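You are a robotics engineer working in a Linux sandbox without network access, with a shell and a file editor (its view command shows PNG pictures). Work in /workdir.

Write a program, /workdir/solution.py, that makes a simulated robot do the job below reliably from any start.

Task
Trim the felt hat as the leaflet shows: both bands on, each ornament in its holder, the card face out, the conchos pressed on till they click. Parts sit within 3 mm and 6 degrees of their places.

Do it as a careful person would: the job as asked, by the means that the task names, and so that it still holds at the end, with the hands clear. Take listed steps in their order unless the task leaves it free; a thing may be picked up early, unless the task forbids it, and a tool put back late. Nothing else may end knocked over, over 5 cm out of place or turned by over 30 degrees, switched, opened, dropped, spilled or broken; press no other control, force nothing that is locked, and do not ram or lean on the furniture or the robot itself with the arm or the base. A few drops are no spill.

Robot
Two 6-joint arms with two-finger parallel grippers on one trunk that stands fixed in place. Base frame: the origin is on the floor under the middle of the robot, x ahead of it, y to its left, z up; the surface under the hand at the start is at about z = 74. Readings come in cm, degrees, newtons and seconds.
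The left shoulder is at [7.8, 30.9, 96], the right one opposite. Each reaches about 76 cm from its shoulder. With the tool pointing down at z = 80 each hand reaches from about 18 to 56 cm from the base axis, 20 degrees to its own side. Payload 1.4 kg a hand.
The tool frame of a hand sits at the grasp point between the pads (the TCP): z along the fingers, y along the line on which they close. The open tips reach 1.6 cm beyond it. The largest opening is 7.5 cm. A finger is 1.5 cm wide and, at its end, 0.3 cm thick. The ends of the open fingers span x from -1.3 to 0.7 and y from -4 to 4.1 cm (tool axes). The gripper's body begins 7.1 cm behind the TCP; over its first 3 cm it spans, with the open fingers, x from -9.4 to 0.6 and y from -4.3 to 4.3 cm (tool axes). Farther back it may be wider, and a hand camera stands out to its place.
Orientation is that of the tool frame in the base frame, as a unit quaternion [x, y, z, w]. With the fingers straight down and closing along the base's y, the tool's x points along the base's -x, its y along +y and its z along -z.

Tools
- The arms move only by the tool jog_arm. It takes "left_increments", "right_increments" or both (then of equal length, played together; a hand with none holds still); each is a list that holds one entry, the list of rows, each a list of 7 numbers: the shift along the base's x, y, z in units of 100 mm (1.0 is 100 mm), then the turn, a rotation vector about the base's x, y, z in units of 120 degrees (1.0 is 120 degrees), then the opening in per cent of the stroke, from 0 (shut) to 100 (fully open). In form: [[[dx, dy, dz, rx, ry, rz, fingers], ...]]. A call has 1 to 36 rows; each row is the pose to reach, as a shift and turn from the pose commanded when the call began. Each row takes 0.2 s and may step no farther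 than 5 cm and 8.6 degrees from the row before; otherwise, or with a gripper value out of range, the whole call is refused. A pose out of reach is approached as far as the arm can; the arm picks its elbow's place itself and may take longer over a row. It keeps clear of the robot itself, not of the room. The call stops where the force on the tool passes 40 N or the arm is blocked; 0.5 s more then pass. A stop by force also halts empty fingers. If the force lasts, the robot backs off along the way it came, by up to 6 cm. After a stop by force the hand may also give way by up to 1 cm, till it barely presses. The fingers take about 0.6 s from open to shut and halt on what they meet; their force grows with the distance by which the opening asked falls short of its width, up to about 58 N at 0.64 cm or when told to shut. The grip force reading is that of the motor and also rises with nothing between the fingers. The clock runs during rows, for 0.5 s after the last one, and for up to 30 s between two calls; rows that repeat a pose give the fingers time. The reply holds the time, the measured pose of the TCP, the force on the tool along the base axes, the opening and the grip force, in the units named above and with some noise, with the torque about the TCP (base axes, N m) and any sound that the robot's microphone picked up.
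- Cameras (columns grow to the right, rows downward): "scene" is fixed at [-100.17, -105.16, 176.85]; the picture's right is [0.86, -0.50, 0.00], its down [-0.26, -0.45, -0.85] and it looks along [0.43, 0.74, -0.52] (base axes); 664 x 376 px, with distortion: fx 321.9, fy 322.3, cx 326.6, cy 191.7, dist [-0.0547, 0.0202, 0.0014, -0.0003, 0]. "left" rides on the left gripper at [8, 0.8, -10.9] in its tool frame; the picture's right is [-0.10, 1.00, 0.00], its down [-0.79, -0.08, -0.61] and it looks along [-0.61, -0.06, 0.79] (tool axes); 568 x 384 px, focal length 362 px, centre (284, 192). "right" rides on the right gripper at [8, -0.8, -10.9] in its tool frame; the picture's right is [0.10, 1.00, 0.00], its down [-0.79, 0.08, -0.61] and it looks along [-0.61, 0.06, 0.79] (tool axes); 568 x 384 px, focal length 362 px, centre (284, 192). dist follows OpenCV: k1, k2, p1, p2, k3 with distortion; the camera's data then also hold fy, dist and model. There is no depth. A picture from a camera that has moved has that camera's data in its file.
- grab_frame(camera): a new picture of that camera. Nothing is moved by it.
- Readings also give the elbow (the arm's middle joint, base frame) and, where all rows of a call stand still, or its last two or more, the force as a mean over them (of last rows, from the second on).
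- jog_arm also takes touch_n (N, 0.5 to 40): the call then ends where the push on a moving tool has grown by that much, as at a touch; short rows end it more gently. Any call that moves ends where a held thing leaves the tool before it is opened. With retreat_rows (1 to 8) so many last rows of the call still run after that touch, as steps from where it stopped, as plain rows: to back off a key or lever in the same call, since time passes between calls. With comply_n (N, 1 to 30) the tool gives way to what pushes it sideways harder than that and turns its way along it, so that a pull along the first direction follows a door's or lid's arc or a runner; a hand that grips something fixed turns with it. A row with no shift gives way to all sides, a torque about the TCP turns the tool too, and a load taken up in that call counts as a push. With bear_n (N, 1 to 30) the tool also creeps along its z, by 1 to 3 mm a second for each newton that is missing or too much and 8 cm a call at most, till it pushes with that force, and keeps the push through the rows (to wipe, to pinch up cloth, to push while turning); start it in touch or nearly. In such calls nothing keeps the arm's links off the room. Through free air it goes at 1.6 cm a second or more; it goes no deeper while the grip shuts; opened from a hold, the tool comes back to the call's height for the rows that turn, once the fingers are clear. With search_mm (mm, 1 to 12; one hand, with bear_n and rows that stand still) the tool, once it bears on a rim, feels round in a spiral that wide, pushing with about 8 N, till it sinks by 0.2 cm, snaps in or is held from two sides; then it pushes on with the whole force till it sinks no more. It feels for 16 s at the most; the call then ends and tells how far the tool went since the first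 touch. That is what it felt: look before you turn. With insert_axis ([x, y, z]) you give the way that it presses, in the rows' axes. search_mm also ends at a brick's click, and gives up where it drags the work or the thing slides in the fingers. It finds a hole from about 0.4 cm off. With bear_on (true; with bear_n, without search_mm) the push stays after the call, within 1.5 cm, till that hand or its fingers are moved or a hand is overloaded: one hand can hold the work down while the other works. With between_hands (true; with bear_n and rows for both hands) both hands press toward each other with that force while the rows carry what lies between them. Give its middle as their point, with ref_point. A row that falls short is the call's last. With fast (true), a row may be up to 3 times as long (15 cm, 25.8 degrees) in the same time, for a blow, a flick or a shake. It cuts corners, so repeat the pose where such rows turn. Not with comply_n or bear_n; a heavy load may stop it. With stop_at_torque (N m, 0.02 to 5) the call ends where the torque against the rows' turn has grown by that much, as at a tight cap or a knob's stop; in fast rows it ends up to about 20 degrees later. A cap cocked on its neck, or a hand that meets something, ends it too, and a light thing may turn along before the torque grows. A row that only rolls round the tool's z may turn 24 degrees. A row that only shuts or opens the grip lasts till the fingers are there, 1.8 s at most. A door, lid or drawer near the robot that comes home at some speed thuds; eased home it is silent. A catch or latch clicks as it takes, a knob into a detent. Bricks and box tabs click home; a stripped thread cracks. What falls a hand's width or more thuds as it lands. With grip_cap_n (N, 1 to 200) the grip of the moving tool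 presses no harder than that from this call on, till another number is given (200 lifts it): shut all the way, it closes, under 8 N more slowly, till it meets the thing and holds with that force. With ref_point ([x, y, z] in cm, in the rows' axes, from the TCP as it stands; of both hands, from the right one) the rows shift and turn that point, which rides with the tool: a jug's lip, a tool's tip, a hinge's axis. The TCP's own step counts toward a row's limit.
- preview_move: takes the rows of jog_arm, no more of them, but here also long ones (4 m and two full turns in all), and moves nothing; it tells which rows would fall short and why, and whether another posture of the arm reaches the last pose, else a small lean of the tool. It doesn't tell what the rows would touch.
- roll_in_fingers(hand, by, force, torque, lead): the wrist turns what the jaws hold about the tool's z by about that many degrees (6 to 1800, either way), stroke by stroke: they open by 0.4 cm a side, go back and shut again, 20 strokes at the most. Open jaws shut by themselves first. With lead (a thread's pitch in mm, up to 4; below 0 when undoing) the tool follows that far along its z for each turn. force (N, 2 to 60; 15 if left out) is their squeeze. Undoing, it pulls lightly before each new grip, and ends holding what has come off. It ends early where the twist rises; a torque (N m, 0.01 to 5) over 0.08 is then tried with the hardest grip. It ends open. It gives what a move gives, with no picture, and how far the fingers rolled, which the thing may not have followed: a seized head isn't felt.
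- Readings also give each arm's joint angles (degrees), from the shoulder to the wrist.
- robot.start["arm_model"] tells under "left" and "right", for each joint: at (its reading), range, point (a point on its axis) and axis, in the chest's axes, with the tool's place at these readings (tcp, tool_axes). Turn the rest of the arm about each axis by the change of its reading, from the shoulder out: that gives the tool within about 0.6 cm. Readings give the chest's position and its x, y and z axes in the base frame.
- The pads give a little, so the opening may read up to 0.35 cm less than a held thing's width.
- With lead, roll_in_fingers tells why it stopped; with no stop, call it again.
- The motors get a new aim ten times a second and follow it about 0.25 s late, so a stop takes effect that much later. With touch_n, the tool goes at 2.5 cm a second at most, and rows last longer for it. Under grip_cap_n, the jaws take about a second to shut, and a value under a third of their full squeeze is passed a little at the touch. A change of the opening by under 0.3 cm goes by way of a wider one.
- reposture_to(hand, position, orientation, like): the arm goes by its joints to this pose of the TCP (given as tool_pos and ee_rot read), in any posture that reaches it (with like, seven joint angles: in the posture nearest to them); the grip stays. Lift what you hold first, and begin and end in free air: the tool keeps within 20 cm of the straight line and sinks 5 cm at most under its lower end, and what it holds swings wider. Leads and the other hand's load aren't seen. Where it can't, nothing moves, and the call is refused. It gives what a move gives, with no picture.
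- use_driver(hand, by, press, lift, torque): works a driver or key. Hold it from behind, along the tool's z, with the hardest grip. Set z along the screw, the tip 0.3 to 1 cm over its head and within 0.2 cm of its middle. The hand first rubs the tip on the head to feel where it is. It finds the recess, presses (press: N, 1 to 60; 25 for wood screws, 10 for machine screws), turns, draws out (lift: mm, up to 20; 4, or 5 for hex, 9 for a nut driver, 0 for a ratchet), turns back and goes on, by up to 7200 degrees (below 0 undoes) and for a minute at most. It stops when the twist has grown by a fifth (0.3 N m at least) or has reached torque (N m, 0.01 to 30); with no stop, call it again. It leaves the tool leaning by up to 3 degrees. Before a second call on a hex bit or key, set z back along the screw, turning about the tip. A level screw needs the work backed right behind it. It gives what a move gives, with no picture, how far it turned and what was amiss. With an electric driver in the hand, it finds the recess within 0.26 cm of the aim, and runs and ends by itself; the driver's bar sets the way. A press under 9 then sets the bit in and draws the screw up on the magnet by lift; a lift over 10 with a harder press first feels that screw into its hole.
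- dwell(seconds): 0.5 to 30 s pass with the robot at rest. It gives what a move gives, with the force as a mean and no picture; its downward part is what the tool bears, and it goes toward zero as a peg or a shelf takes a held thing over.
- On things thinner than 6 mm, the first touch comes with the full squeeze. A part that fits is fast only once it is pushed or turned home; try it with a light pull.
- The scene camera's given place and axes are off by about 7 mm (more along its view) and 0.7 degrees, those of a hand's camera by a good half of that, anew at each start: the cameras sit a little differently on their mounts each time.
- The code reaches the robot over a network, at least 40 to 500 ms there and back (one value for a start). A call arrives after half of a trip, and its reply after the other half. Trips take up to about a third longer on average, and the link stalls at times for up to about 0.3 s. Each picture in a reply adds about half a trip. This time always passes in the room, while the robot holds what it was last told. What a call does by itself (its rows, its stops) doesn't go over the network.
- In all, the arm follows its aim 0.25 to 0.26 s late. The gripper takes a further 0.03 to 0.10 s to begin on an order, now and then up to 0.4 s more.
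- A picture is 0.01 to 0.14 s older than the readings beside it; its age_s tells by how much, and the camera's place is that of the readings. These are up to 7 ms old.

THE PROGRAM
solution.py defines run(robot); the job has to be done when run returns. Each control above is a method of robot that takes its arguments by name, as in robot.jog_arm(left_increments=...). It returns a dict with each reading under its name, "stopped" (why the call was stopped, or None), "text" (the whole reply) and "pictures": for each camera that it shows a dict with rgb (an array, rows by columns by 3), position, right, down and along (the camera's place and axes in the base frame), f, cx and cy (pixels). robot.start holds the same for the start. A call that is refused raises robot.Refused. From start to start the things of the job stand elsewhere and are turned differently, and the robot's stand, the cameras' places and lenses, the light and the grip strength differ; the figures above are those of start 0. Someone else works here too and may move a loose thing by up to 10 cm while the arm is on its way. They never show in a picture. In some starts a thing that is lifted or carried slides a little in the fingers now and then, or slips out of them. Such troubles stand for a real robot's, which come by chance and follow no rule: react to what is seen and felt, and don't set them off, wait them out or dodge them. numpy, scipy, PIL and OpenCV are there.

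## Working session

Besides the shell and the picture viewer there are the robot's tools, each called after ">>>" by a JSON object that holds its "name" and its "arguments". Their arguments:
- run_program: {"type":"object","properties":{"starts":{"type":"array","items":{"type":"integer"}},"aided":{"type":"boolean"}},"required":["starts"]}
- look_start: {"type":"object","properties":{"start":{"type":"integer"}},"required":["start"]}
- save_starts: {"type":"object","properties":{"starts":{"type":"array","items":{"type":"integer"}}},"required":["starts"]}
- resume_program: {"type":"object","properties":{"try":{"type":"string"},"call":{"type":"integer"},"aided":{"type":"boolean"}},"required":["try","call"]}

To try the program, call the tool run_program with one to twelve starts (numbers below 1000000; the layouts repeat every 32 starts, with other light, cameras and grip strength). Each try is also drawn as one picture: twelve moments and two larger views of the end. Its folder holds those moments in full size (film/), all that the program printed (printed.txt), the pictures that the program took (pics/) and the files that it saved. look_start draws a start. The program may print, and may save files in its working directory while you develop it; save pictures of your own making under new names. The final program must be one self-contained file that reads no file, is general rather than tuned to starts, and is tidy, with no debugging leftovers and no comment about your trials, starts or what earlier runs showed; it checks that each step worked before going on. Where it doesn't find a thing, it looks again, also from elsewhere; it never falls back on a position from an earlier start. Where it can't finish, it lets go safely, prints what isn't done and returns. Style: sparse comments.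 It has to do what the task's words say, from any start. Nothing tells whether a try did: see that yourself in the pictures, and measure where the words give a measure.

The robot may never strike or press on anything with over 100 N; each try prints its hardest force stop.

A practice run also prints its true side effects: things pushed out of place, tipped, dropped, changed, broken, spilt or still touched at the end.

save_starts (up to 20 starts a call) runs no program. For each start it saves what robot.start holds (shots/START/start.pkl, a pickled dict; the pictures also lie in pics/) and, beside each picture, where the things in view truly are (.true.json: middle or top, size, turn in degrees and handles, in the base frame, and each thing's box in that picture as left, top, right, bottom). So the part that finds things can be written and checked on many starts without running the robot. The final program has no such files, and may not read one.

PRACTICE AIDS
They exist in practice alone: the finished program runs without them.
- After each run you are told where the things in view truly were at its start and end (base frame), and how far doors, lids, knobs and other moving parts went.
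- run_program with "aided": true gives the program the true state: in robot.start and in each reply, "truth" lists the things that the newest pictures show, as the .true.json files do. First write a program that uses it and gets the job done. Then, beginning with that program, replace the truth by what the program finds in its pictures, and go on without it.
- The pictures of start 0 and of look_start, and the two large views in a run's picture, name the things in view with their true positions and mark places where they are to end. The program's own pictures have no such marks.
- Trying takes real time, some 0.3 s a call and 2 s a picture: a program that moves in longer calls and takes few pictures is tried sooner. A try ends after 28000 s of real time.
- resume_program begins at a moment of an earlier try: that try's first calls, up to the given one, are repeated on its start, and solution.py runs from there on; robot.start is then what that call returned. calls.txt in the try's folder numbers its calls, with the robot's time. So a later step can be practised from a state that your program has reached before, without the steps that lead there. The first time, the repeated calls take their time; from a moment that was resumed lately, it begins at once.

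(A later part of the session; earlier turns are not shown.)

```bash
cd /workdir; cat dev/src/10_geom.py dev/src/40_motion.py
```

```text
"""Trim the felt hat: both bands, the card, three conchos, three picks, the feathers and the flower.

Lengths are in cm and angles in degrees. Each thing has an edge model. One Kalman filter fits these
to the hand cameras' pictures, and with them the arms' joint offsets and the cameras' mounts.
"""
import itertools

import cv2
import numpy as np
from scipy.sparse.csgraph import dijkstra
from scipy.spatial.transform import Rotation

TABLE = 74.0
HANDS = ('left', 'right')
DOWN = np.diag([-1.0, 1, -1, 1])


# ---------------------------------------------------------------- frames

def shift(x=0.0, y=0.0, z=0.0):
    T = np.eye(4)
    T[:3, 3] = x, y, z
    return T


def turn(axis, angle):
    i, j = {'x': (1, 2), 'y': (2, 0), 'z': (0, 1)}[axis]
    c, s = np.cos(np.radians(angle)), np.sin(np.radians(angle))
    T = np.eye(4)
    T[i, i], T[i, j], T[j, i], T[j, j] = c, -s, s, c
    return T


def frame(R, p):
    T = shift(*p)
    T[:3, :3] = R
    return T


def screw(d):
    return frame(cv2.Rodrigues(np.radians(d[3:]))[0], d[:3])


def gap(A, B):
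    """Shift and rotation vector from pose B to pose A, in the axes that both are given in."""
    return np.r_[A[:3, 3] - B[:3, 3], Rotation.from_matrix(A[:3, :3] @ B[:3, :3].T).as_rotvec(degrees=True)]


def moved(T, d):
    return shift(*(T[:3, 3] + d[:3])) @ screw(np.r_[0, 0, 0, d[3:]]) @ frame(T[:3, :3], (0, 0, 0))


def inv(T):
    return frame(T[:3, :3].T, -T[:3, :3].T @ T[:3, 3])


def carry(T, P):
    return np.asarray(P) @ T[:3, :3].T + T[:3, 3]


def unit(v):
    return v / (np.linalg.norm(v, axis=-1, keepdims=True) + 1e-12)


def heading(T):
    return np.degrees(np.arctan2(T[1, 0], T[0, 0]))


def wrap(angle):
    return (angle + 180) % 360 - 180


def flat(x, y, z, yaw):
    return shift(x, y, z) @ turn('z', yaw)


def aim(p, yaw=0.0, pitch=0.0):
    """A tool pose pointing down; its camera looks along yaw, and pitch lifts the fingers that way."""
    return flat(*p, yaw) @ turn('y', -pitch) @ DOWN


# ---------------------------------------------------------------- arm

BASE = {'left': np.array([6.0, 30, 96]), 'right': np.array([6.0, -30, 96])}
UPPER, FORE, BEND, WRIST = 26.4, np.hypot(24.5, 6), np.degrees(np.arctan2(6, 24.5)), 7.4
HAND = np.array([4.4, 0, 16.63])
LOWEST = np.array([-69, -88, 22, -88, -88, -118])
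HIGHEST = np.array([69, 118, 172, 88, 88, 118])


def links(hand, q):
    """Frames of the shoulder, the elbow, the two wrist joints and the tool."""
    shoulder = flat(*BASE[hand], q[0]) @ shift(x=2) @ turn('y', q[1])
    elbow = shoulder @ shift(z=UPPER) @ turn('y', q[2])
    wrist = elbow @ turn('y', -BEND) @ shift(z=FORE) @ turn('y', BEND + q[3])
    palm = wrist @ shift(z=WRIST) @ turn('y', -180) @ turn('x', q[4]) @ turn('z', q[5]) @ DOWN
    return shoulder, elbow, wrist, palm, palm @ shift(*HAND)


def forward(hand, q):
    return links(hand, q)[-1]


def inverse(hand, T):
    palm = T[:3, 3] - T[:3, :3] @ HAND - BASE[hand]
    swing = np.degrees(np.arctan2(palm[1], palm[0]))
    R = (turn('z', -swing) @ T @ DOWN)[:3, :3]
    pitch, roll, spin = np.degrees([np.arctan2(R[0, 2], R[2, 2]), np.arcsin(np.clip(-R[1, 2], -1, 1)),
                                    np.arctan2(R[1, 0], R[1, 1])])
    x = np.hypot(*palm[:2]) - 2 + WRIST * np.sin(np.radians(pitch))
    z = palm[2] + WRIST * np.cos(np.radians(pitch))
    cosine = (x * x + z * z - UPPER ** 2 - FORE ** 2) / (2 * UPPER * FORE)
    if abs(cosine) > 1:
        return None
    bend = np.arccos(cosine)
    lift = np.degrees(np.arctan2(x, z) - np.arctan2(FORE * np.sin(bend), UPPER + FORE * np.cos(bend)))
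    fold = np.degrees(bend) + BEND
    return np.array([swing, lift, fold, pitch + 180 - lift - fold, roll, spin])


def slack(q):
    return -99 if q is None else min((q - LOWEST).min(), (HIGHEST - q).min())


# ---------------------------------------------------------------- motion

STROKE = 7.5
TIPS = 1.3 * UP
JITTER = np.array([0.13, 0.18, 0.18, 0.14, 0.12, 0.15])
GIVE = np.array([0.7, 0.7, 0.7, 1.2, 4.5, 4.5])
FINGER = np.array([(0.5, 0.15, 1.22, 0.2), (-0.4, 0.15, 1.2, 0.2), (0.5, 0.2, 0.4, 0.25), (-1.1, 0.2, 0.4, 0.25),
                   (0.5, 0.3, -0.8, 0.3), (-0.7, 0.3, -0.8, 0.3), (-1.9, 0.3, -0.8, 0.3),
                   (0.3, 0.55, -2.5, 0.5), (-1.6, 0.5, -2.5, 0.5), (-3.4, 0.45, -2.5, 0.45),
                   (0, 1.1, -4.4, 0.8), (-2.8, 1, -4.4, 0.8), (-5.6, 0.9, -4.3, 0.7),
                   (-0.3, 1.5, -6, 1.1), (-4.4, 1.5, -6, 1.1), (-8.5, 1.5, -6, 1.1)])
PALM = np.array([(x, y, -8.6, 1.5) for x in (-8, -4.4, -0.9) for y in (-2.9, 0, 2.9)]
                + [(-4.4, 0, -12, 3.2), (-4.4, 0, -16.6, 3.5), (3.5, 0, -12.5, 2), (8.6, 0, -11.8, 2.7)])


class Failed(Exception):
    pass


class Hopeless(Failed):
    """A failure that another try would not mend."""


class Moved(Failed):
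    def __init__(self, name):
        super().__init__(f'the {name} is not where it was')
        self.name = name


class Dropped(Failed):
    def __init__(self, name):
        super().__init__(f'the {name} slipped out of the fingers')
        self.name = name


def friction(q):
    return np.array([0.35, 0.82 + 0.85 * np.sin(np.radians(q[1])), 0.76, 0.66, 0.58, 0.6])


class Arm:
    def __init__(self, robot, scene, hand):
        self.robot, self.scene, self.hand = robot, scene, hand
        self.heard, self.grip, self.origin = '', 0, None
        self.read(robot.start)
        self.sent, self.asked = self.reading, self.opening
        self.bias, self.trim, self.adrift = np.zeros(6), 0.8, False
        self.picture = self.develop(robot.start)

    def read(self, reply):
        self.reply = reply
        self.heard += str(reply.get('heard', ''))
        self.reading = frame(Rotation.from_quat(reply[self.hand + '_ee_rot']).as_matrix(), reply[self.hand + '_tool_pos'])
        self.opening = reply[self.hand + '_grip_width']
        self.q = inverse(self.hand, self.reading)
        self.scene.advance(self.hand, self.q)

    def develop(self, reply):
        return Picture(self.hand, reply['pictures'][self.hand], self.q, self.opening)

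    def look(self):
        """Take a picture and fit the things in it. Returns (found, expected) edge points by name."""
        reply = self.robot.grab_frame(camera=self.hand)
        self.heard += str(reply.get('heard', ''))
        self.picture = self.develop(reply)
        self.seen = self.scene.watch(self.picture)
        return self.seen

    @property
    def tool(self):
        self.scene.joints[self.hand] = self.q
        return self.scene[self.hand]

    @property
    def load(self):
        return next((name for name, holder in self.scene.bearer.items() if holder == self.hand), None)

    def joints_for(self, T):
        q = inverse(self.hand, T)
        return None if q is None else q - self.scene.error(self.hand)

    def eased(self, T):
        """A pose in free air, with the wrist leant toward the shoulder if it is too far off otherwise."""
        axis = np.cross(unit((T[:3, 3] - BASE[self.hand]) * (1, 1, 0)), UP)
        leant = (moved(T, np.r_[0, 0, 0, angle * axis]) for angle in (0, 4, 8, 12))
        return next((pose for pose in leant if (q := self.joints_for(pose)) is not None and slack(q) > 4 and q[2] > 35), T)

    def rows(self, poses):
        fingers = float(np.clip(100 * self.asked / STROKE, 0, 100))
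        return {self.hand + '_increments': [[[*np.round(gap(T, self.sent) / (10, 10, 10, 120, 120, 120), 7).tolist(), fingers] for T in poses]]}

    def allows(self, T, opening=STROKE):
        """Whether the robot agrees that the tool gets there; it is asked only near its body, and judges by the present opening."""
        q = self.joints_for(T)
        if q[2] < 125 and (T[0, 3] > 31 or T[2, 3] > 93):
            return True
        if self.asked > opening + 0.2:
            self.set_fingers(opening)
        raised = np.array([0.6 * q[0], 0, 100, 80, 0, q[5]])
        poses = [forward(self.hand, joints) for joints in ((self.q + raised) / 2, raised, (raised + 4 * q) / 5, q + (0, -1, 2, -1, 0, 0))]
        return "robot's body" not in self.robot.preview_move(**self.rows(poses))['text']

    def play(self, poses, opening=None, **options):
        """Command these poses, one a row. Returns why the robot stopped early, or None."""
        self.asked = self.asked if opening is None else opening
        steps = []
        for last, T in zip([self.sent, *poses], poses):
            d = gap(T, last)
            n = int(max(np.linalg.norm(d[:3]) / 4.5, np.linalg.norm(d[3:]) / 8)) + 1
            steps += [moved(last, d * k / n) for k in range(1, n)] + [T]
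        for k in range(0, len(steps), 36):
            self.read(self.robot.jog_arm(**self.rows(steps[k:k + 36]), **options))
            self.sent = steps[k:k + 36][-1]
            stop = self.reply['stopped'] or ('short' in self.reply['text'] and 'a row fell short')
            if stop:
                self.anchor()
            if self.load and self.asked == 0 and (self.opening < 0.5 * self.grip - 0.04 or 'left the' in str(stop)):
                name = self.load
                self.scene.hand_over(name, None, np.zeros(6))
                raise Dropped(name)
            if stop:
                return stop
        return None

    def anchor(self):
        """After a stop the arm's command is unknown, so it is sent to the pose in which it stands."""
        self.sent, self.trim, self.adrift = self.reading, 0.9, False
        position, orientation, joints = (self.reply[f'{self.hand}_{key}'] for key in ('tool_pos', 'ee_rot', 'joint angles'))
        try:
            self.read(self.robot.reposture_to(hand=self.hand, position=position, orientation=orientation, like=joints))
        except self.robot.Refused:
            self.adrift = True

    def follow(self, path, pace=1.0, free=True, strain=0):
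        """Run along a joint path. Each joint's command leads by its friction and by a bias that is learnt in free air."""
        poses, last = [], self.q
        for q in path:
            speed = max(np.linalg.norm(gap(forward(self.hand, q), forward(self.hand, last))[:3]) / 2.2, np.abs(q - last).max() / 6)
            n = int(speed / pace) + 1
            lead = self.bias + strain + friction(q) * np.clip((q - last) / 0.05, -1, 1)
            poses += [forward(self.hand, last + (q - last) * k / n + lead) for k in range(1, n + 1)]
            last = q
        stop = self.play(poses + poses[-1:] * min(2, len(poses) - 1))
        if free and not stop:
            self.bias = np.clip(self.bias + self.trim * np.clip(last - self.q, -1.2 * self.trim, 1.2 * self.trim), -2, 2)
            self.trim = max(0.25, 0.7 * self.trim)
        return stop

    def straight(self, start, goal):
        d = gap(goal, start)
        n = int(max(np.linalg.norm(d[:3]), np.linalg.norm(d[3:]) / 4)) + 1
        path = [self.joints_for(moved(start, d * k / n)) for k in range(1, n + 1)]
        return path if min(map(slack, path)) > 0.5 else None

    def slide(self, goal, pace=0.6, free=True):
        path = self.straight(self.tool, goal)
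        if path is None:
            raise Failed('a place is out of reach')
        return self.follow(path, pace, free)

    def withdraw(self, way, pace=0.4):
        """Move the tool along a vector, as far as the arm reaches."""
        for part in (1, 0.8, 0.6, 0.4, 0.2):
            goal = shift(*part * np.array(way)) @ self.tool
            path = self.straight(self.tool, goal if self.load else self.eased(goal))
            if path:
                return self.follow(path, pace=pace)

    def set_fingers(self, opening, **options):
        return self.play([self.sent] * 2, opening, **options)

    def jacobian(self, point):
        """Shift and turn of a point of the tool for a degree of each joint."""
        at, q = shift(*point), self.q + self.scene.error(self.hand)
        return np.array([gap(forward(self.hand, q + 0.01 * e) @ at, forward(self.hand, q) @ at) / 0.01 for e in np.eye(6)]).T

    def drag(self, poses, push):
        """Bear down with the fingertips and lead them level through these poses.

        The soft joints are commanded beyond their places by what the force takes; its level part is learnt from the lag.
        """
        force, last = np.array([0.0, 0, -push]), poses[0]
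        for k, T in enumerate([poses[0]] * 2 + poses[1:] + [poses[-1]] * 3):
            if k == 2:
                force[:2] = 0.6 * push * unit(carry(T - last, TIPS)[:2])
            q, last = self.joints_for(shift(z=carry(self.tool - last, TIPS)[2] - 0.2) @ T), T
            strain = GIVE * 0.573 * (force @ self.jacobian(TIPS)[:3]) * (0.6 if k == 0 else 1)
            if slack(q) < 0 or self.follow([q], 0.35, False, strain):
                break
            lag = carry(T - self.tool, TIPS)[:2]
            trace('drag', lag, force, carry(self.tool - T, TIPS)[2], self.reply[self.hand + '_wrist_force'])
            if k > len(poses) - 1 and np.linalg.norm(lag) < 0.5:
                break
            force[:2] = np.clip(force[:2] + 1.8 * lag, -2 * push, 2 * push)
        self.follow([self.q], free=False)

    def nudge(self, goal, point=(0, 0, 0), free=True):
        """One small step that brings a point of the tool to its goal, by as few joints as will do: each adds jitter."""
        weight = np.array([1, 1, 0.6, 0.06, 0.06, 0.06])
        J, options = self.jacobian(point) * weight[:, None], []
        want = gap(goal @ shift(*point), self.tool @ shift(*point)) * weight
        for used in itertools.product((0, 1), repeat=6):
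            part = J * used
            change = np.linalg.solve(part.T @ part + 3e-4 * np.eye(6), part.T @ want)
            options.append((np.sum((J @ change - want) ** 2) + 0.7 * np.sum((part * JITTER) ** 2), change))
        return self.follow([self.q + min(options, key=lambda option: option[0])[1]], free=free)

    def settle(self, goal, point=(0, 0, 0), tolerance=0.1, tries=4):
        for _ in range(tries):
            left = gap(goal @ shift(*point), self.tool @ shift(*point))
            if np.linalg.norm(left * (1, 1, 0.5, 0.04, 0.04, 0.04)) < tolerance:
                break
            self.nudge(goal, point)

    def clearance(self, joints, opening, cargo=None, skip=(), low=0):
        """The least distance between the arm, with what it carries, and the room, for each posture.

        Fingertips that are meant to come down near a surface count as so much higher (low).
        """
        points = []
        for q, width in zip(joints, np.broadcast_to(opening, len(joints))):
            finger = FINGER + (0, width / 2, 0, 0)
            balls = np.vstack([finger, finger * (1, -1, 1, 1), PALM] + ([] if cargo is None else [cargo]))
            _, elbow, wrist, _, tool = links(self.hand, q + self.scene.error(self.hand))
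            points.append(np.r_[carry(tool, balls[:, :3]) + np.outer(balls[:, 2] > 0, low * UP), np.linspace(wrist[:3, 3], elbow[:3, 3], 6)])
        return (self.scene.distance(np.array(points), skip) - np.r_[balls[:, 3], [3.4] * 6]).min(1)

    def cargo(self):
        if self.load:
            balls = KINDS[self.load].balls
            return np.c_[carry(self.scene.value[self.load], balls[:, :3]), balls[:, 3]]

    def waypoints(self, T, count, rng):
        """Postures above and behind a pose."""
        stops = []
        for k in range(count):
            inward = (BASE[self.hand] - T[:3, 3]) * (1, 1, 0) * rng.uniform(0, 0.4) * (k % 3 == 1)
            q = self.joints_for(shift(*inward + rng.normal(0, 2 * k / count, 3) + (0, 0, rng.uniform(1, 16))) @ T)
            if k % 3 == 2 or slack(q) < 3:
                lift = rng.uniform(3, 35)
                q = self.joints_for(T) + (0, -lift, lift * rng.uniform(0, 1.2), 0, 0, 0) + rng.normal(0, (4, 0, 0, 15, 8, 12))
            if slack(q) > 3 and q[2] < 130:
                stops.append(q)
        return stops

    def route(self, goal, opening):
        """A short joint path through free air, from a road map whose legs are tested as they are needed."""
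        end = self.joints_for(goal)
        if slack(end) < 0.5:
            raise Failed('a place is out of reach')
        cargo, rng = self.cargo(), np.random.default_rng(0)
        room, ends = self.clearance([self.q, end], opening, cargo), np.array([self.tool[:3, 3], goal[:3, 3]])

        def free(path):
            places = np.array([forward(self.hand, q + self.scene.error(self.hand))[:3, 3] for q in path])
            wanted = np.minimum(2.2, (room + 0.25 * np.linalg.norm(places[:, None] - ends, axis=2)).min(1) - 0.3)
            return self.clearance(path, opening, cargo) > wanted

        for count in (0, 18, 60, 150):
            nodes = np.array([self.q, end, *self.waypoints(self.tool, count, rng), *self.waypoints(goal, count, rng)])
            nodes = nodes[np.r_[True, True, free(nodes)[2:]]]
            lengths = np.abs((nodes[:, None] - nodes) * (1, 1, 1, 0.6, 0.6, 0.3)).max(2) + 4
            tested = set()
            while len(tested) < 400 and (before := dijkstra(lengths, False, 1, True)[1])[0] >= 0:
                way = [0]
                while way[-1] != 1:
                    way.append(before[way[-1]])
                for a, b in sorted(set(map(tuple, np.sort([way[:-1], way[1:]], 0).T)) - tested):
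                    tested.add((a, b))
                    if not free(np.linspace(nodes[a], nodes[b], int(lengths[a, b] / 1.5) + 1)[1:-1]).all():
                        lengths[a, b] = lengths[b, a] = 0
                        break
                else:
                    return nodes[way[1:]]
        raise Failed('there is no free way')

    def travel(self, goal, opening=None):
        """Go to a pose through free air. Fingers that are to open wider do so on arrival."""
        if self.adrift:
            self.anchor()
        if opening is not None and opening < self.asked - 0.2:
            self.set_fingers(opening)
        corners = self.route(goal, self.opening)
        self.trim = max(self.trim, 0.5)
        stop = self.follow([q for q in corners for _ in range(2)][:-1], pace=0.7 if self.load else 1.0)
        if stop and np.abs(self.q - corners[-1]).max() > 3:
            raise Failed(f'the {self.hand} arm stopped on its way: {stop}')
        if opening is not None and opening > self.asked + 0.2:
            self.set_fingers(opening)

    def bearing(self, point):
        return np.degrees(np.arctan2(*(point - BASE[self.hand])[1::-1]))

    def gaze(self, target, distance, yaw, tilt):
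        """The tool pose whose camera sees the target above the fingers, along yaw and tilted from the vertical."""
        T = aim((0, 0, 0), yaw, tilt - 26)
        return shift(*(target - distance * aim((0, 0, 0), yaw, tilt)[:3, 2] - (T @ MOUNT[self.hand])[:3, 3])) @ T

    def view(self, target, yaws, tilt=35, distance=22, skip=(), floor=TABLE):
        """Look at a point from a free place, along one of the yaws (the first is best). Returns None if there is none."""
        options = []
        for (k, yaw), lean, more in itertools.product(enumerate(yaws), (0, -10, 10, -20, 20), (0, 4, 9, 16)):
            T = self.gaze(target, distance + more, yaw, tilt + lean)
            if slack(self.joints_for(T)) > 5 and T[2, 3] > floor:
                options.append((k + abs(lean) / 12 + more / 5, T))
        opening = self.opening if self.load else STROKE
        for _, T in sorted(options, key=lambda option: option[0]):
            if (self.clearance([self.joints_for(T)], opening, self.cargo())[0] > 2
                    and self.scene.clear_line((T @ MOUNT[self.hand])[:3, 3], target, skip) and self.allows(T)):
                try:
                    self.travel(T, None if self.load else STROKE)
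                except Failed:
                    continue
                return self.look()
```

```bash
cd /workdir; cat dev/src/50_job.py dev/src/80_run.py
```

```text
# ---------------------------------------------------------------- the job

REST = {'left': aim((25, 44, 101)), 'right': aim((25, -44, 101))}
SURVEY = {'left': ((27, 30, 100, 0, -5), (30, 36, 98, -50, 0), (27, 22, 100, 55, 0), (36, 36, 98, -100, 0),
                   (34, 16, 98, -60, 0), (32, 10, 101, -20, 8)),
          'right': ((27, -36, 100, 0, -5), (32, -26, 98, -70, 0), (30, -52, 98, 40, 0), (36, -32, 98, 90, 0),
                    (27, -16, 101, 10, 0), (36, -22, 101, 25, 10))}
SIDES = {'feather board': 'left', 'leather band': 'left', 'pick board': 'right', 'bead band': 'right', 'hat': 'right'}
SWEEP = [('left', *view) for view in ((28, 36, 98, 15, -5), (40, 24, 100, 0, 5), (36, 36, 98, -90, -5), (34, 22, 98, 95, -5),
                                      (40, 38, 100, 0, 12), (38, 10, 100, -10, 5), (42, 26, 98, -105, 0), (44, 28, 98, 80, 0),
                                      (30, 14, 98, -100, 0))]
SWEEP += [('right', *view) for view in ((30, -16, 98, 100, 0), (40, -18, 100, 30, 0), (28, -40, 98, 0, -5), (34, -26, 98, -80, 0),
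                                        (40, -40, 100, 0, 8))]
ORDER = ('card', *CONCHOS, 'star', 'heart', 'daisy', 'flower', 'red', 'teal', 'pheasant')
FRONT = -90
ANY_YAW = np.arange(-180, 180, 10)
LOOSE = (1.0, 1.0, 0.3, 1.5, 1.5, 5)


def tip_grasp(point, yaw, pitch):
    """The tool pose that has the fingertips' lowest part at this point."""
    return aim(point, yaw, pitch) @ shift(-0.05 - 0.55 * np.clip(pitch / 15, -1, 1), 0, -1.42)


def tilt_of(T):
    return np.degrees(np.arccos(min(T[2, 2], 1)))


class Job:
    def __init__(self, robot):
        self.robot, self.scene = robot, Scene()
        self.arms = {hand: Arm(robot, self.scene, hand) for hand in HANDS}
        self.done, self.troubles, self.vouched = [], {}, set()
        self.tip = self.out = self.twist = None

    def use(self, hand):
        """An arm to work with; the other one goes out of its way."""
        for other, arm in self.arms.items():
            if other != hand and np.linalg.norm(gap(arm.tool, REST[other])[:3]) > 6:
                arm.travel(REST[other])
        return self.arms[hand]

    def holder(self, name):
        return self.arms.get(self.scene.bearer.get(name))

    def seat(self, name):
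        bearer, pose = SEATS[name]
        return self.scene[bearer] @ pose

    def misfit(self, name):
        return gap(inv(self.seat(name)) @ self.scene[name], np.eye(4))

    def rank(self, arm, options, skip=(), low=0):
        """Of the options (cost, tool poses, opening, result), the cheapest that is within reach and free: (cost, result) or None."""
        reachable, ranked = [], []
        for cost, poses, opening, result in options:
            joints = list(itertools.takewhile(lambda q: slack(q) > 2, map(arm.joints_for, poses)))
            if len(joints) == len(poses):
                spare, folds = min(map(slack, joints)), [q[2] for q in joints]
                strain = max(0, 12 - spare) / 6 + max(0, max(folds) - 125) / 10 + max(0, 45 - min(folds)) / 20
                reachable.append((cost + strain, joints, poses, opening, result))
        for cost, joints, poses, opening, result in sorted(reachable, key=lambda option: option[0]):
            if sum(option[0] < cost for option in ranked) >= 12:
                break
            room = arm.clearance(joints, opening, None, skip, low).min()
            if room > -0.3:
                ranked.append((cost + 6 * max(0, 0.6 - room), poses, np.max(opening), result))
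        for cost, poses, opening, result in sorted(ranked, key=lambda option: option[0])[:12]:
            if all(arm.allows(T, opening) for T in poses):
                return cost, result

    def take(self, arm, name, grasp, out, opening, width):
        """Close in on a thing against the way out, by sight, and shut the fingers on it. Returns how far the grasp is off."""
        scene = self.scene

        def place(distance):
            T = scene[name] @ shift(*distance * unit(out)) @ grasp
            return arm.eased(T) if distance > 1 else T

        def look():
            seen, mark = arm.look(), scene.bearer[name] or name
            trace('take', name, seen)
            if not (seen[name][0] or seen[mark][0] or seen[mark][1] < 12 or mark in self.vouched):
                raise Moved(mark)

        clear = np.linalg.norm(out)
        arm.travel(place(clear + 2 * (slack(arm.joints_for(place(clear + 2))) > 3)), opening)
        look()
        arm.slide(place(clear))
        arm.settle(place(clear), tolerance=0.2, tries=2)
        look()
        arm.slide(place(0.25))
        arm.settle(place(0), tries=2)
        arm.look()
        arm.settle(place(0), tries=3)
        off, arm.origin = gap(inv(arm.tool) @ place(0), np.eye(4)), arm.tool
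        arm.set_fingers(0, grip_cap_n=30)
        arm.set_fingers(0, grip_cap_n=200)
        arm.grip = arm.opening
        trace('grip', name, arm.grip, off)
        if abs(arm.grip - width) > 0.1 + 0.15 * width:
            arm.set_fingers(opening)
            arm.slide(place(clear))
            raise Moved(name)
        return off

    def recheck(self, arm):
        """Look at the hat again, allowing for what a touch may have moved."""
        scene = self.scene
        marks = [name for name in scene.bearer if 'hat' in scene.chain(name)]
        scene.doubt('hat', (0.02, 0.02, 0, 0, 0, 0.05))
        if 'leather band' in marks:
            scene.doubt('leather band', (0.01, 0.01, 0, 0, 0, 0.15))
        seen = arm.look()
        if not any(seen[mark][0] for mark in marks):
            scene.doubt('hat', (0.4, 0.4, 0, 0, 0, 1.5))
            seen.update({mark: scene.track(mark, arm.picture) for mark in marks[::-1]})
            found, expected = np.sum([seen[mark] for mark in marks], 0)
            if not found and expected > 12 and 'hat' not in self.vouched:
                raise Moved('hat')
        trace('look', arm.load, seen)

    def refit(self, arm):
        """Fit the held thing to the last picture: as it was, or slid in the fingers if that fits clearly better."""
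        scene, name, trials = self.scene, arm.load, []
        pivot = inv(scene.value[name])[:3, 3]
        slid = (0.2, 0.2, 0.2, 1, 1, 0) if name in CONCHOS else (0.25, 0.1, 0.25, 2, 5, 2)
        for spread, worth in (((0.02, 0.01, 0.02, 0.1, 0.2, 0.1), 1.25), (slid, 1)):
            trial = scene.copy()
            trial.doubt(name, spread, pivot)
            trials.append((worth * trial.track(name, arm.picture)[0], trial))
        found, trial = max(trials, key=lambda trial: trial[0])
        trace('refit', name, [count for count, _ in trials], gap(trial.value[name], scene.value[name]))
        if found:
            scene.adopt(trial)

    # ------------------------------------------------------------ finding things

    def glance(self, arm, x, y, z, yaw, pitch):
        arm.travel(aim((x, y, z), yaw, pitch), STROKE)
        arm.look()
        self.scene.track('fingers', arm.picture)
        return arm.picture

    def find(self, name, centre, radius, yaws, pictures=(), spread=LYING):
        """Locate a thing in these pictures or, failing that, in new ones from other sides."""
        pictures, turns = list(pictures), [0, 45, -45, 80, -80]
        while len(pictures) < 2 or not self.scene.locate(name, pictures[-5:], centre, radius, yaws, spread):
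            if not turns:
                raise Failed(f'the {name} is not to be found')
            arm = self.use('left' if centre[1] > 3 else 'right')
            arm = next((other for other in self.arms.values() if other.load), arm)
            yaw = arm.bearing(centre) + turns.pop(0)
            if self.use(arm.hand).view(centre, (yaw, yaw - 15, yaw + 15), 32, 36, list(KINDS), 94) is not None:
                pictures.append(arm.picture)
        trace('found', name, self.scene[name][:3, 3], heading(self.scene[name]))

    def find_again(self, name):
        """Search round the place where a thing was. If it still lies there, later pictures need not prove it."""
        before = self.scene[name]
        x, y, yaws = *before[:2, 3], heading(before) + np.arange(-42, 43, 7)
        if name in ('leather band', 'bead band'):
            self.find(name, np.array([x, y, TABLE + (0.7 if name == 'leather band' else 1.5)]), 14, ANY_YAW, spread=(1, 1, 0.6, 2, 2, 5))
        else:
            self.find(name, np.array([x, y, TABLE]), 14, yaws)
        if name == 'hat' and 'hat' in self.done:
            self.find_hat_front()
        if np.linalg.norm((self.scene[name] - before)[:2, 3]) < 1.2:
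            self.vouched.add(name)

    def survey(self):
        scene, pictures = self.scene, {}
        for hand, side, board, band, z in (('left', 1, 'feather board', 'leather band', 0.8), ('right', -1, 'pick board', 'bead band', 2)):
            arm = self.use(hand)
            pictures[hand] = [self.glance(arm, *view) for view in SURVEY[hand][:4]]
            self.find(board, np.array([36, 31 * side - 9, TABLE]), 18, FRONT + np.arange(-36, 37, 6), pictures[hand])
            for name, (rack, x) in RACKS.items():
                if rack == board:
                    scene.put(name, shift(x, 11.78, 0.8), (0.06, 0.06, 0.02, 2.5, 2.5, 4), board)
            self.find(band, carry(scene[board], (0, -4, z)), 16, ANY_YAW, pictures[hand], LOOSE)
            pictures[hand] += [self.glance(arm, *view) for view in SURVEY[hand][4:]]
        between = (scene['feather board'] + scene['pick board'])[:3, 3] / 2
        self.find('hat', between + (5, 0, 0), 16, ANY_YAW, pictures['left'][4:5] + pictures['right'][3:])
        scene.locate('leaflet', [pictures['left'][5], *pictures['right'][4:]], np.array([68, between[1], TABLE]), 12, FRONT + np.arange(-24, 25, 4))
        trace('leaflet', 'leaflet' in scene and (scene['leaflet'][:3, 3], heading(scene['leaflet'])))

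    def find_studs(self):
        """The studs tell how the hat is turned."""
        scene = self.scene
        for side in (0, 180, 90, -90):
            there = scene['hat'] @ turn('z', side)
            studs = carry(there, (13.5, 0, 0.5))
            arm = self.use('left' if studs[1] > 3 else 'right')
            yaws = sorted(arm.bearing(studs) + np.arange(-90, 91, 30), key=lambda yaw: abs(wrap(yaw - heading(there) - 180)))
            scene.doubt('hat', (0.1, 0.1, 0, 0, 0, 4))
            seen = arm.view(studs, yaws, 15, 24, (), 88)
            if seen is None:
                continue
            marks = scene.stud_marks(arm.picture)
            trace('studs', marks.max(), marks.argmax(), seen)
            if marks.max() > 0.075:
                scene.put('hat', scene['hat'] @ turn('z', marks.argmax()), (0.3, 0.3, 0.02, 0.05, 0.05, 1))
                scene.track('hat', arm.picture)
                return
            if not seen['hat'][0] and 'hat' not in self.vouched:
                raise Moved('hat')
        raise Failed('the studs are not to be found')

    def find_hat_front(self):
        if 'leather band' not in self.done:
            return self.find_studs()
        self.scene.doubt('hat', (0.2, 0.2, 0, 0, 0, 6))
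        self.view_band(next((arm for arm in self.arms.values() if arm.load), self.arms['right']), 0, 'leather band')

    # ------------------------------------------------------------ the hat

    def hat_strokes(self, left):
        """Ways to shift and turn the hat by this much or by a part of it, with two fingertips pressed on the flat of its brim."""
        hat, options = self.scene['hat'], []
        size = abs(left[5]) + 6 * np.linalg.norm(left[:3])
        for part in {min(1, most / size) for most in (100, 65, 45, 30, 15)}:
            for angle, way in itertools.product((-30, -10, 10, 30, 150, 165, 180, 195, 210), (90, -90)):
                x, y = 13.55 * np.cos(np.radians(angle)), 12.2 * np.sin(np.radians(angle))
                pull = np.dot(left[:3], hat[:3, :3] @ unit(np.array([x, y, 0])))
                for pitch in (0, 20):
                    grasp = tip_grasp((x, y, curl(y)), angle + way, pitch)
                    poses = [moved(hat, left * k) @ grasp for k in np.linspace(0, part, int(size * part / 10) + 3)]
                    options.append((pitch / 30 - size * part / 15 - pull / 4, [*poses[::2], poses[-1], shift(z=4) @ poses[0]], 3.4, poses))
        return options

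    def turn_hat(self):
        """Turn the hat on the spot till its holder side is toward the robot."""
        self.find_studs()
        self.move_hat(self.scene['hat'][:3, 3])

    def draw_hat_in(self):
        """Bring the hat to a near free place if the left hand would have to stretch for the holders."""
        scene, hat = self.scene, self.scene['hat']
        shifts = np.array([(x, y, 0) for x in range(-10, 1) for y in range(7)])
        brims = carry(hat, oval(16.4, 15, 0.7, 40)[0]) + shifts[:, None]
        free = scene.distance(brims, [name for name in scene.bearer if 'hat' in scene.chain(name)]).min(1) > 0.3
        stretch = np.linalg.norm((self.seat('red')[:3, 3] + shifts - BASE['left'])[:, :2], axis=1)
        best = np.argmin(np.maximum(stretch, 49) + 0.4 * np.linalg.norm(shifts, axis=1) + 99 * (~free & shifts.any(1)))
        self.move_hat(hat[:3, 3] + shifts[best])

    def move_hat(self, spot):
        scene = self.scene
        for _ in range(8):
            left = gap(flat(*spot, FRONT), scene['hat'])
            if abs(left[5]) < 9 and np.linalg.norm(left[:3]) < 2.9:
                return
            options = self.hat_strokes(left)
            plans = [(*plan, hand) for hand, arm in self.arms.items() if (plan := self.rank(arm, options, ['hat'], 0.5))]
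            if not plans:
                raise Hopeless('no hand can move the hat')
            _, poses, hand = min(plans, key=lambda plan: plan[0])
            arm, planned = self.use(hand), scene['hat']
            arm.travel(shift(z=4) @ poses[0], 3.4)
            self.recheck(arm)
            poses = [shift(*(scene['hat'] - planned)[:3, 3]) @ T for T in poses]
            grasp = inv(scene['hat']) @ poses[0]
            arm.slide(shift(z=1) @ poses[0])
            arm.settle(shift(z=0.8) @ poses[0], tolerance=0.2)
            arm.drag(poses, 7)
            expected = arm.tool @ inv(grasp)
            trace('stroke', hand, heading(scene['hat']), heading(expected), expected[:2, 3], tru('hat'))
            scene.put('hat', flat(*expected[:2, 3], TABLE, heading(expected)), (2, 2, 0.02, 0.05, 0.05, 10))
            arm.withdraw(4 * UP)
            self.find('hat', scene['hat'][:3, 3], 8, heading(scene['hat']) + np.arange(-70, 71, 7))
            self.find_hat_front()
        raise Failed('the hat does not follow the fingers')

    # ------------------------------------------------------------ the bands

    def band_grasps(self, name):
        """Grasps across the band; the leather's wall leans inward, and the fingers lean with it."""
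        ring, lean = (oval(9.85, 8.49, 1.5, 30), 6) if name == 'leather band' else (oval(9.97, 8.6, -0.55, 30), 0)
        return [(abs(pitch - 5) / 30, flat(*P, np.degrees(np.arctan2(T[1], T[0]))) @ turn('x', -lean) @ tip_grasp((0, 0, 0), way, pitch))
                for P, T in zip(*ring) for way in (0, 180) for pitch in (-10, 5, 20, 32)]

    def band_seats(self, name):
        return [self.seat(name) @ turn('z', spin) for spin in ((0,) if name == 'leather band' else (0, 180))]

    def lift_band(self, name):
        scene, plans = self.scene, []
        grasps, top = self.band_grasps(name), 13.3 - SEATS[name][1][2, 3]
        options = [(cost, [scene[name] @ grasp, shift(z=4) @ scene[name] @ grasp, *(seat @ shift(z=z) @ grasp for z in (top - 5, top))],
                    (2.2, 2.2, 0.5, 0.5), grasp)
                   for cost, grasp in grasps for seat in self.band_seats(name)]
        for hand, arm in self.arms.items():
            if plan := self.rank(arm, options, (), 0.3):
                plans.append((*plan, hand))
        if not plans:
            raise Failed(f'no hand can bring the {name} to the hat')
        _, grasp, hand = min(plans, key=lambda plan: plan[0])
        arm, width = self.use(hand), 0.33 if name == 'leather band' else 0.68
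        trace('plan', name, hand, grasp[:3, 3], heading(grasp), tilt_of(grasp @ DOWN), [plan[0] for plan in plans])
        off = self.take(arm, name, grasp, 2.6 * UP, 2.4, width)
        scene.put(name, screw(off * (1, 0, 1, 0, 1, 0)) @ inv(grasp), (0.15, 0.15, 0.15, 2, 2, 2), hand, grasp[:3, 3])
        arm.withdraw(4 * UP)
        arm.look()
        self.refit(arm)

    def lower_band(self, arm, name):
        """Lower the band over the crown till the inner finger has no more room; from there it slides home."""
        scene, rest = self.scene, SEATS[name][1][2, 3]
        seats = [seat for seat in self.band_seats(name) if slack(arm.joints_for(seat @ shift(z=13.3 - rest) @ inv(scene.value[name]))) > 0.5]
        if not seats:
            raise Failed('the hat is out of reach')
        spin = min((inv(self.seat(name)) @ seat for seat in seats), key=lambda T: -slack(arm.joints_for(self.seat(name) @ T @ shift(z=6) @ inv(scene.value[name]))))

        def goal(z):
            held = scene.value[name]
            outward = unit(inv(held)[:3, 3] * (1, 1, 0)) * (0.25 if z < 9 else 0)
            return self.seat(name) @ spin @ shift(*outward + (0, 0, z - rest)) @ inv(held), held[:3, 3]

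        arm.travel(goal(13.3)[0])
        self.recheck(arm)
        self.refit(arm)
        heights = np.arange(8, rest, -0.2)
        room = arm.clearance([arm.joints_for(goal(z)[0]) for z in heights], arm.grip + 0.3)
        lowest = heights[max(np.argmax(np.r_[room, -1] < 0) - 1, 0)]
        for z in (12.2, 9.5, lowest + 1.2):
            arm.slide(goal(z)[0], pace=0.4)
            arm.settle(*goal(z), 0.15, 2)
            self.recheck(arm)
            self.refit(arm)
        arm.settle(*goal(lowest), 0.15, 2)
        trace('release', name, lowest, self.misfit(name))
        arm.set_fingers(arm.grip + 0.6)
        scene.put(name, SEATS[name][1] @ spin, (0.12, 0.12, 0.4, 1.5, 1.5, 3), 'hat')
        scene.doubt('hat', (0.3, 0.3, 0, 0, 0, 1))
        arm.slide(arm.tool @ shift(z=-2.5), pace=0.4)
        arm.withdraw((11 - lowest) * UP)

    def view_band(self, arm, angle, name):
        """Look at the hat's holder side. Returns how many of a band's edge points were found."""
        point = carry(self.scene['hat'] @ turn('z', angle), (0, -9, 2.5))
        seen = self.use(arm.hand).view(point, arm.bearing(point) + np.array([0, 20, -20, 40, -40]), 40, 24, list(SEATS))
        trace('check', name, seen, self.misfit(name))
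        return seen[name][0] if seen else 0

    def check_band(self, arm, name):
        scene, found = self.scene, sum(self.view_band(arm, angle, name) for angle in (-35, 35))
        pose, rest = scene.value[name], SEATS[name][1][2, 3]
        if not found or abs(pose[2, 3] - rest) > 0.3 or tilt_of(pose) > 2:
            raise Failed(f'the {name} is not seated')
        scene.put(name, flat(*pose[:2, 3], rest, heading(pose)), (0.08, 0.08, 0.02, 0.1, 0.1, 0.8), 'hat')
        scene.track(name, arm.picture)

    def fit_band(self, name):
        if not self.holder(name):
            self.lift_band(name)
        arm = self.holder(name)
        self.lower_band(arm, name)
        self.check_band(arm, name)

    # ------------------------------------------------------------ the steps in their order

    def back_off(self):
        """Raise both hands out of whatever they are in."""
        for arm in self.arms.values():
            if arm.asked == 0 and not arm.load:
                arm.set_fingers(2)
            if arm.tool[2, 3] < 92:
                arm.withdraw(5 * UP)

    def put_back(self, arm):
        """Set the held thing down where it was taken from."""
        name = arm.load
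        arm.travel(shift(z=4.2) @ arm.origin)
        arm.look()
        arm.slide(arm.origin, 0.3, False)
        arm.set_fingers(arm.grip + 1)
        self.scene.hand_over(name, None, LYING)
        arm.withdraw(6 * UP)

    def recover(self, failure):
        self.back_off()
        if isinstance(failure, (Moved, Dropped)):
            if failure.name in CONCHOS:
                self.scene.put(failure.name, shift(*self.scene[failure.name][:2, 3], TABLE))
            elif failure.name not in RACKS:
                self.find_again('hat' if failure.name in self.done else failure.name)

    def attempt(self, name, step, *arguments):
        """Try a step several times. If it does not work, leave the hands empty."""
        self.vouched, failure = set(), None
        for _ in range(5):
            try:
                if failure:
                    self.recover(failure)
                step(*arguments)
                self.done.append(name)
                trace('DONE', name)
                return True
            except Failed as trouble:
                failure = self.troubles[name] = trouble
                trace('FAILED', name, failure)
                if isinstance(failure, Hopeless):
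                    break
        self.back_off()
        if self.holder(name):
            self.put_back(self.holder(name))
        return False

    def trim(self):
        if (self.attempt('survey', self.survey) and self.attempt('hat', self.turn_hat)
                and all(self.attempt(name, self.fit_band, name) for name in ('leather band', 'bead band'))):
            for name in ORDER + CONCHOS:
                if name == 'flower':
                    self.attempt('hat', self.draw_hat_in)
                if name not in self.done:
                    self.attempt(name, self.fit_concho if name in CONCHOS else self.fit_ornament, name)
        for hand, arm in self.arms.items():
            arm.travel(REST[hand])


def run(robot):
    job = Job(robot)
    try:
        job.trim()
    except (Failed, robot.Refused) as failure:
        print(f'Stopped: {failure}')
    for name in ('leather band', 'bead band', *ORDER):
        if name not in job.done:
            print(f'Not done: {name}. {job.troubles.get(name, "")}')
```

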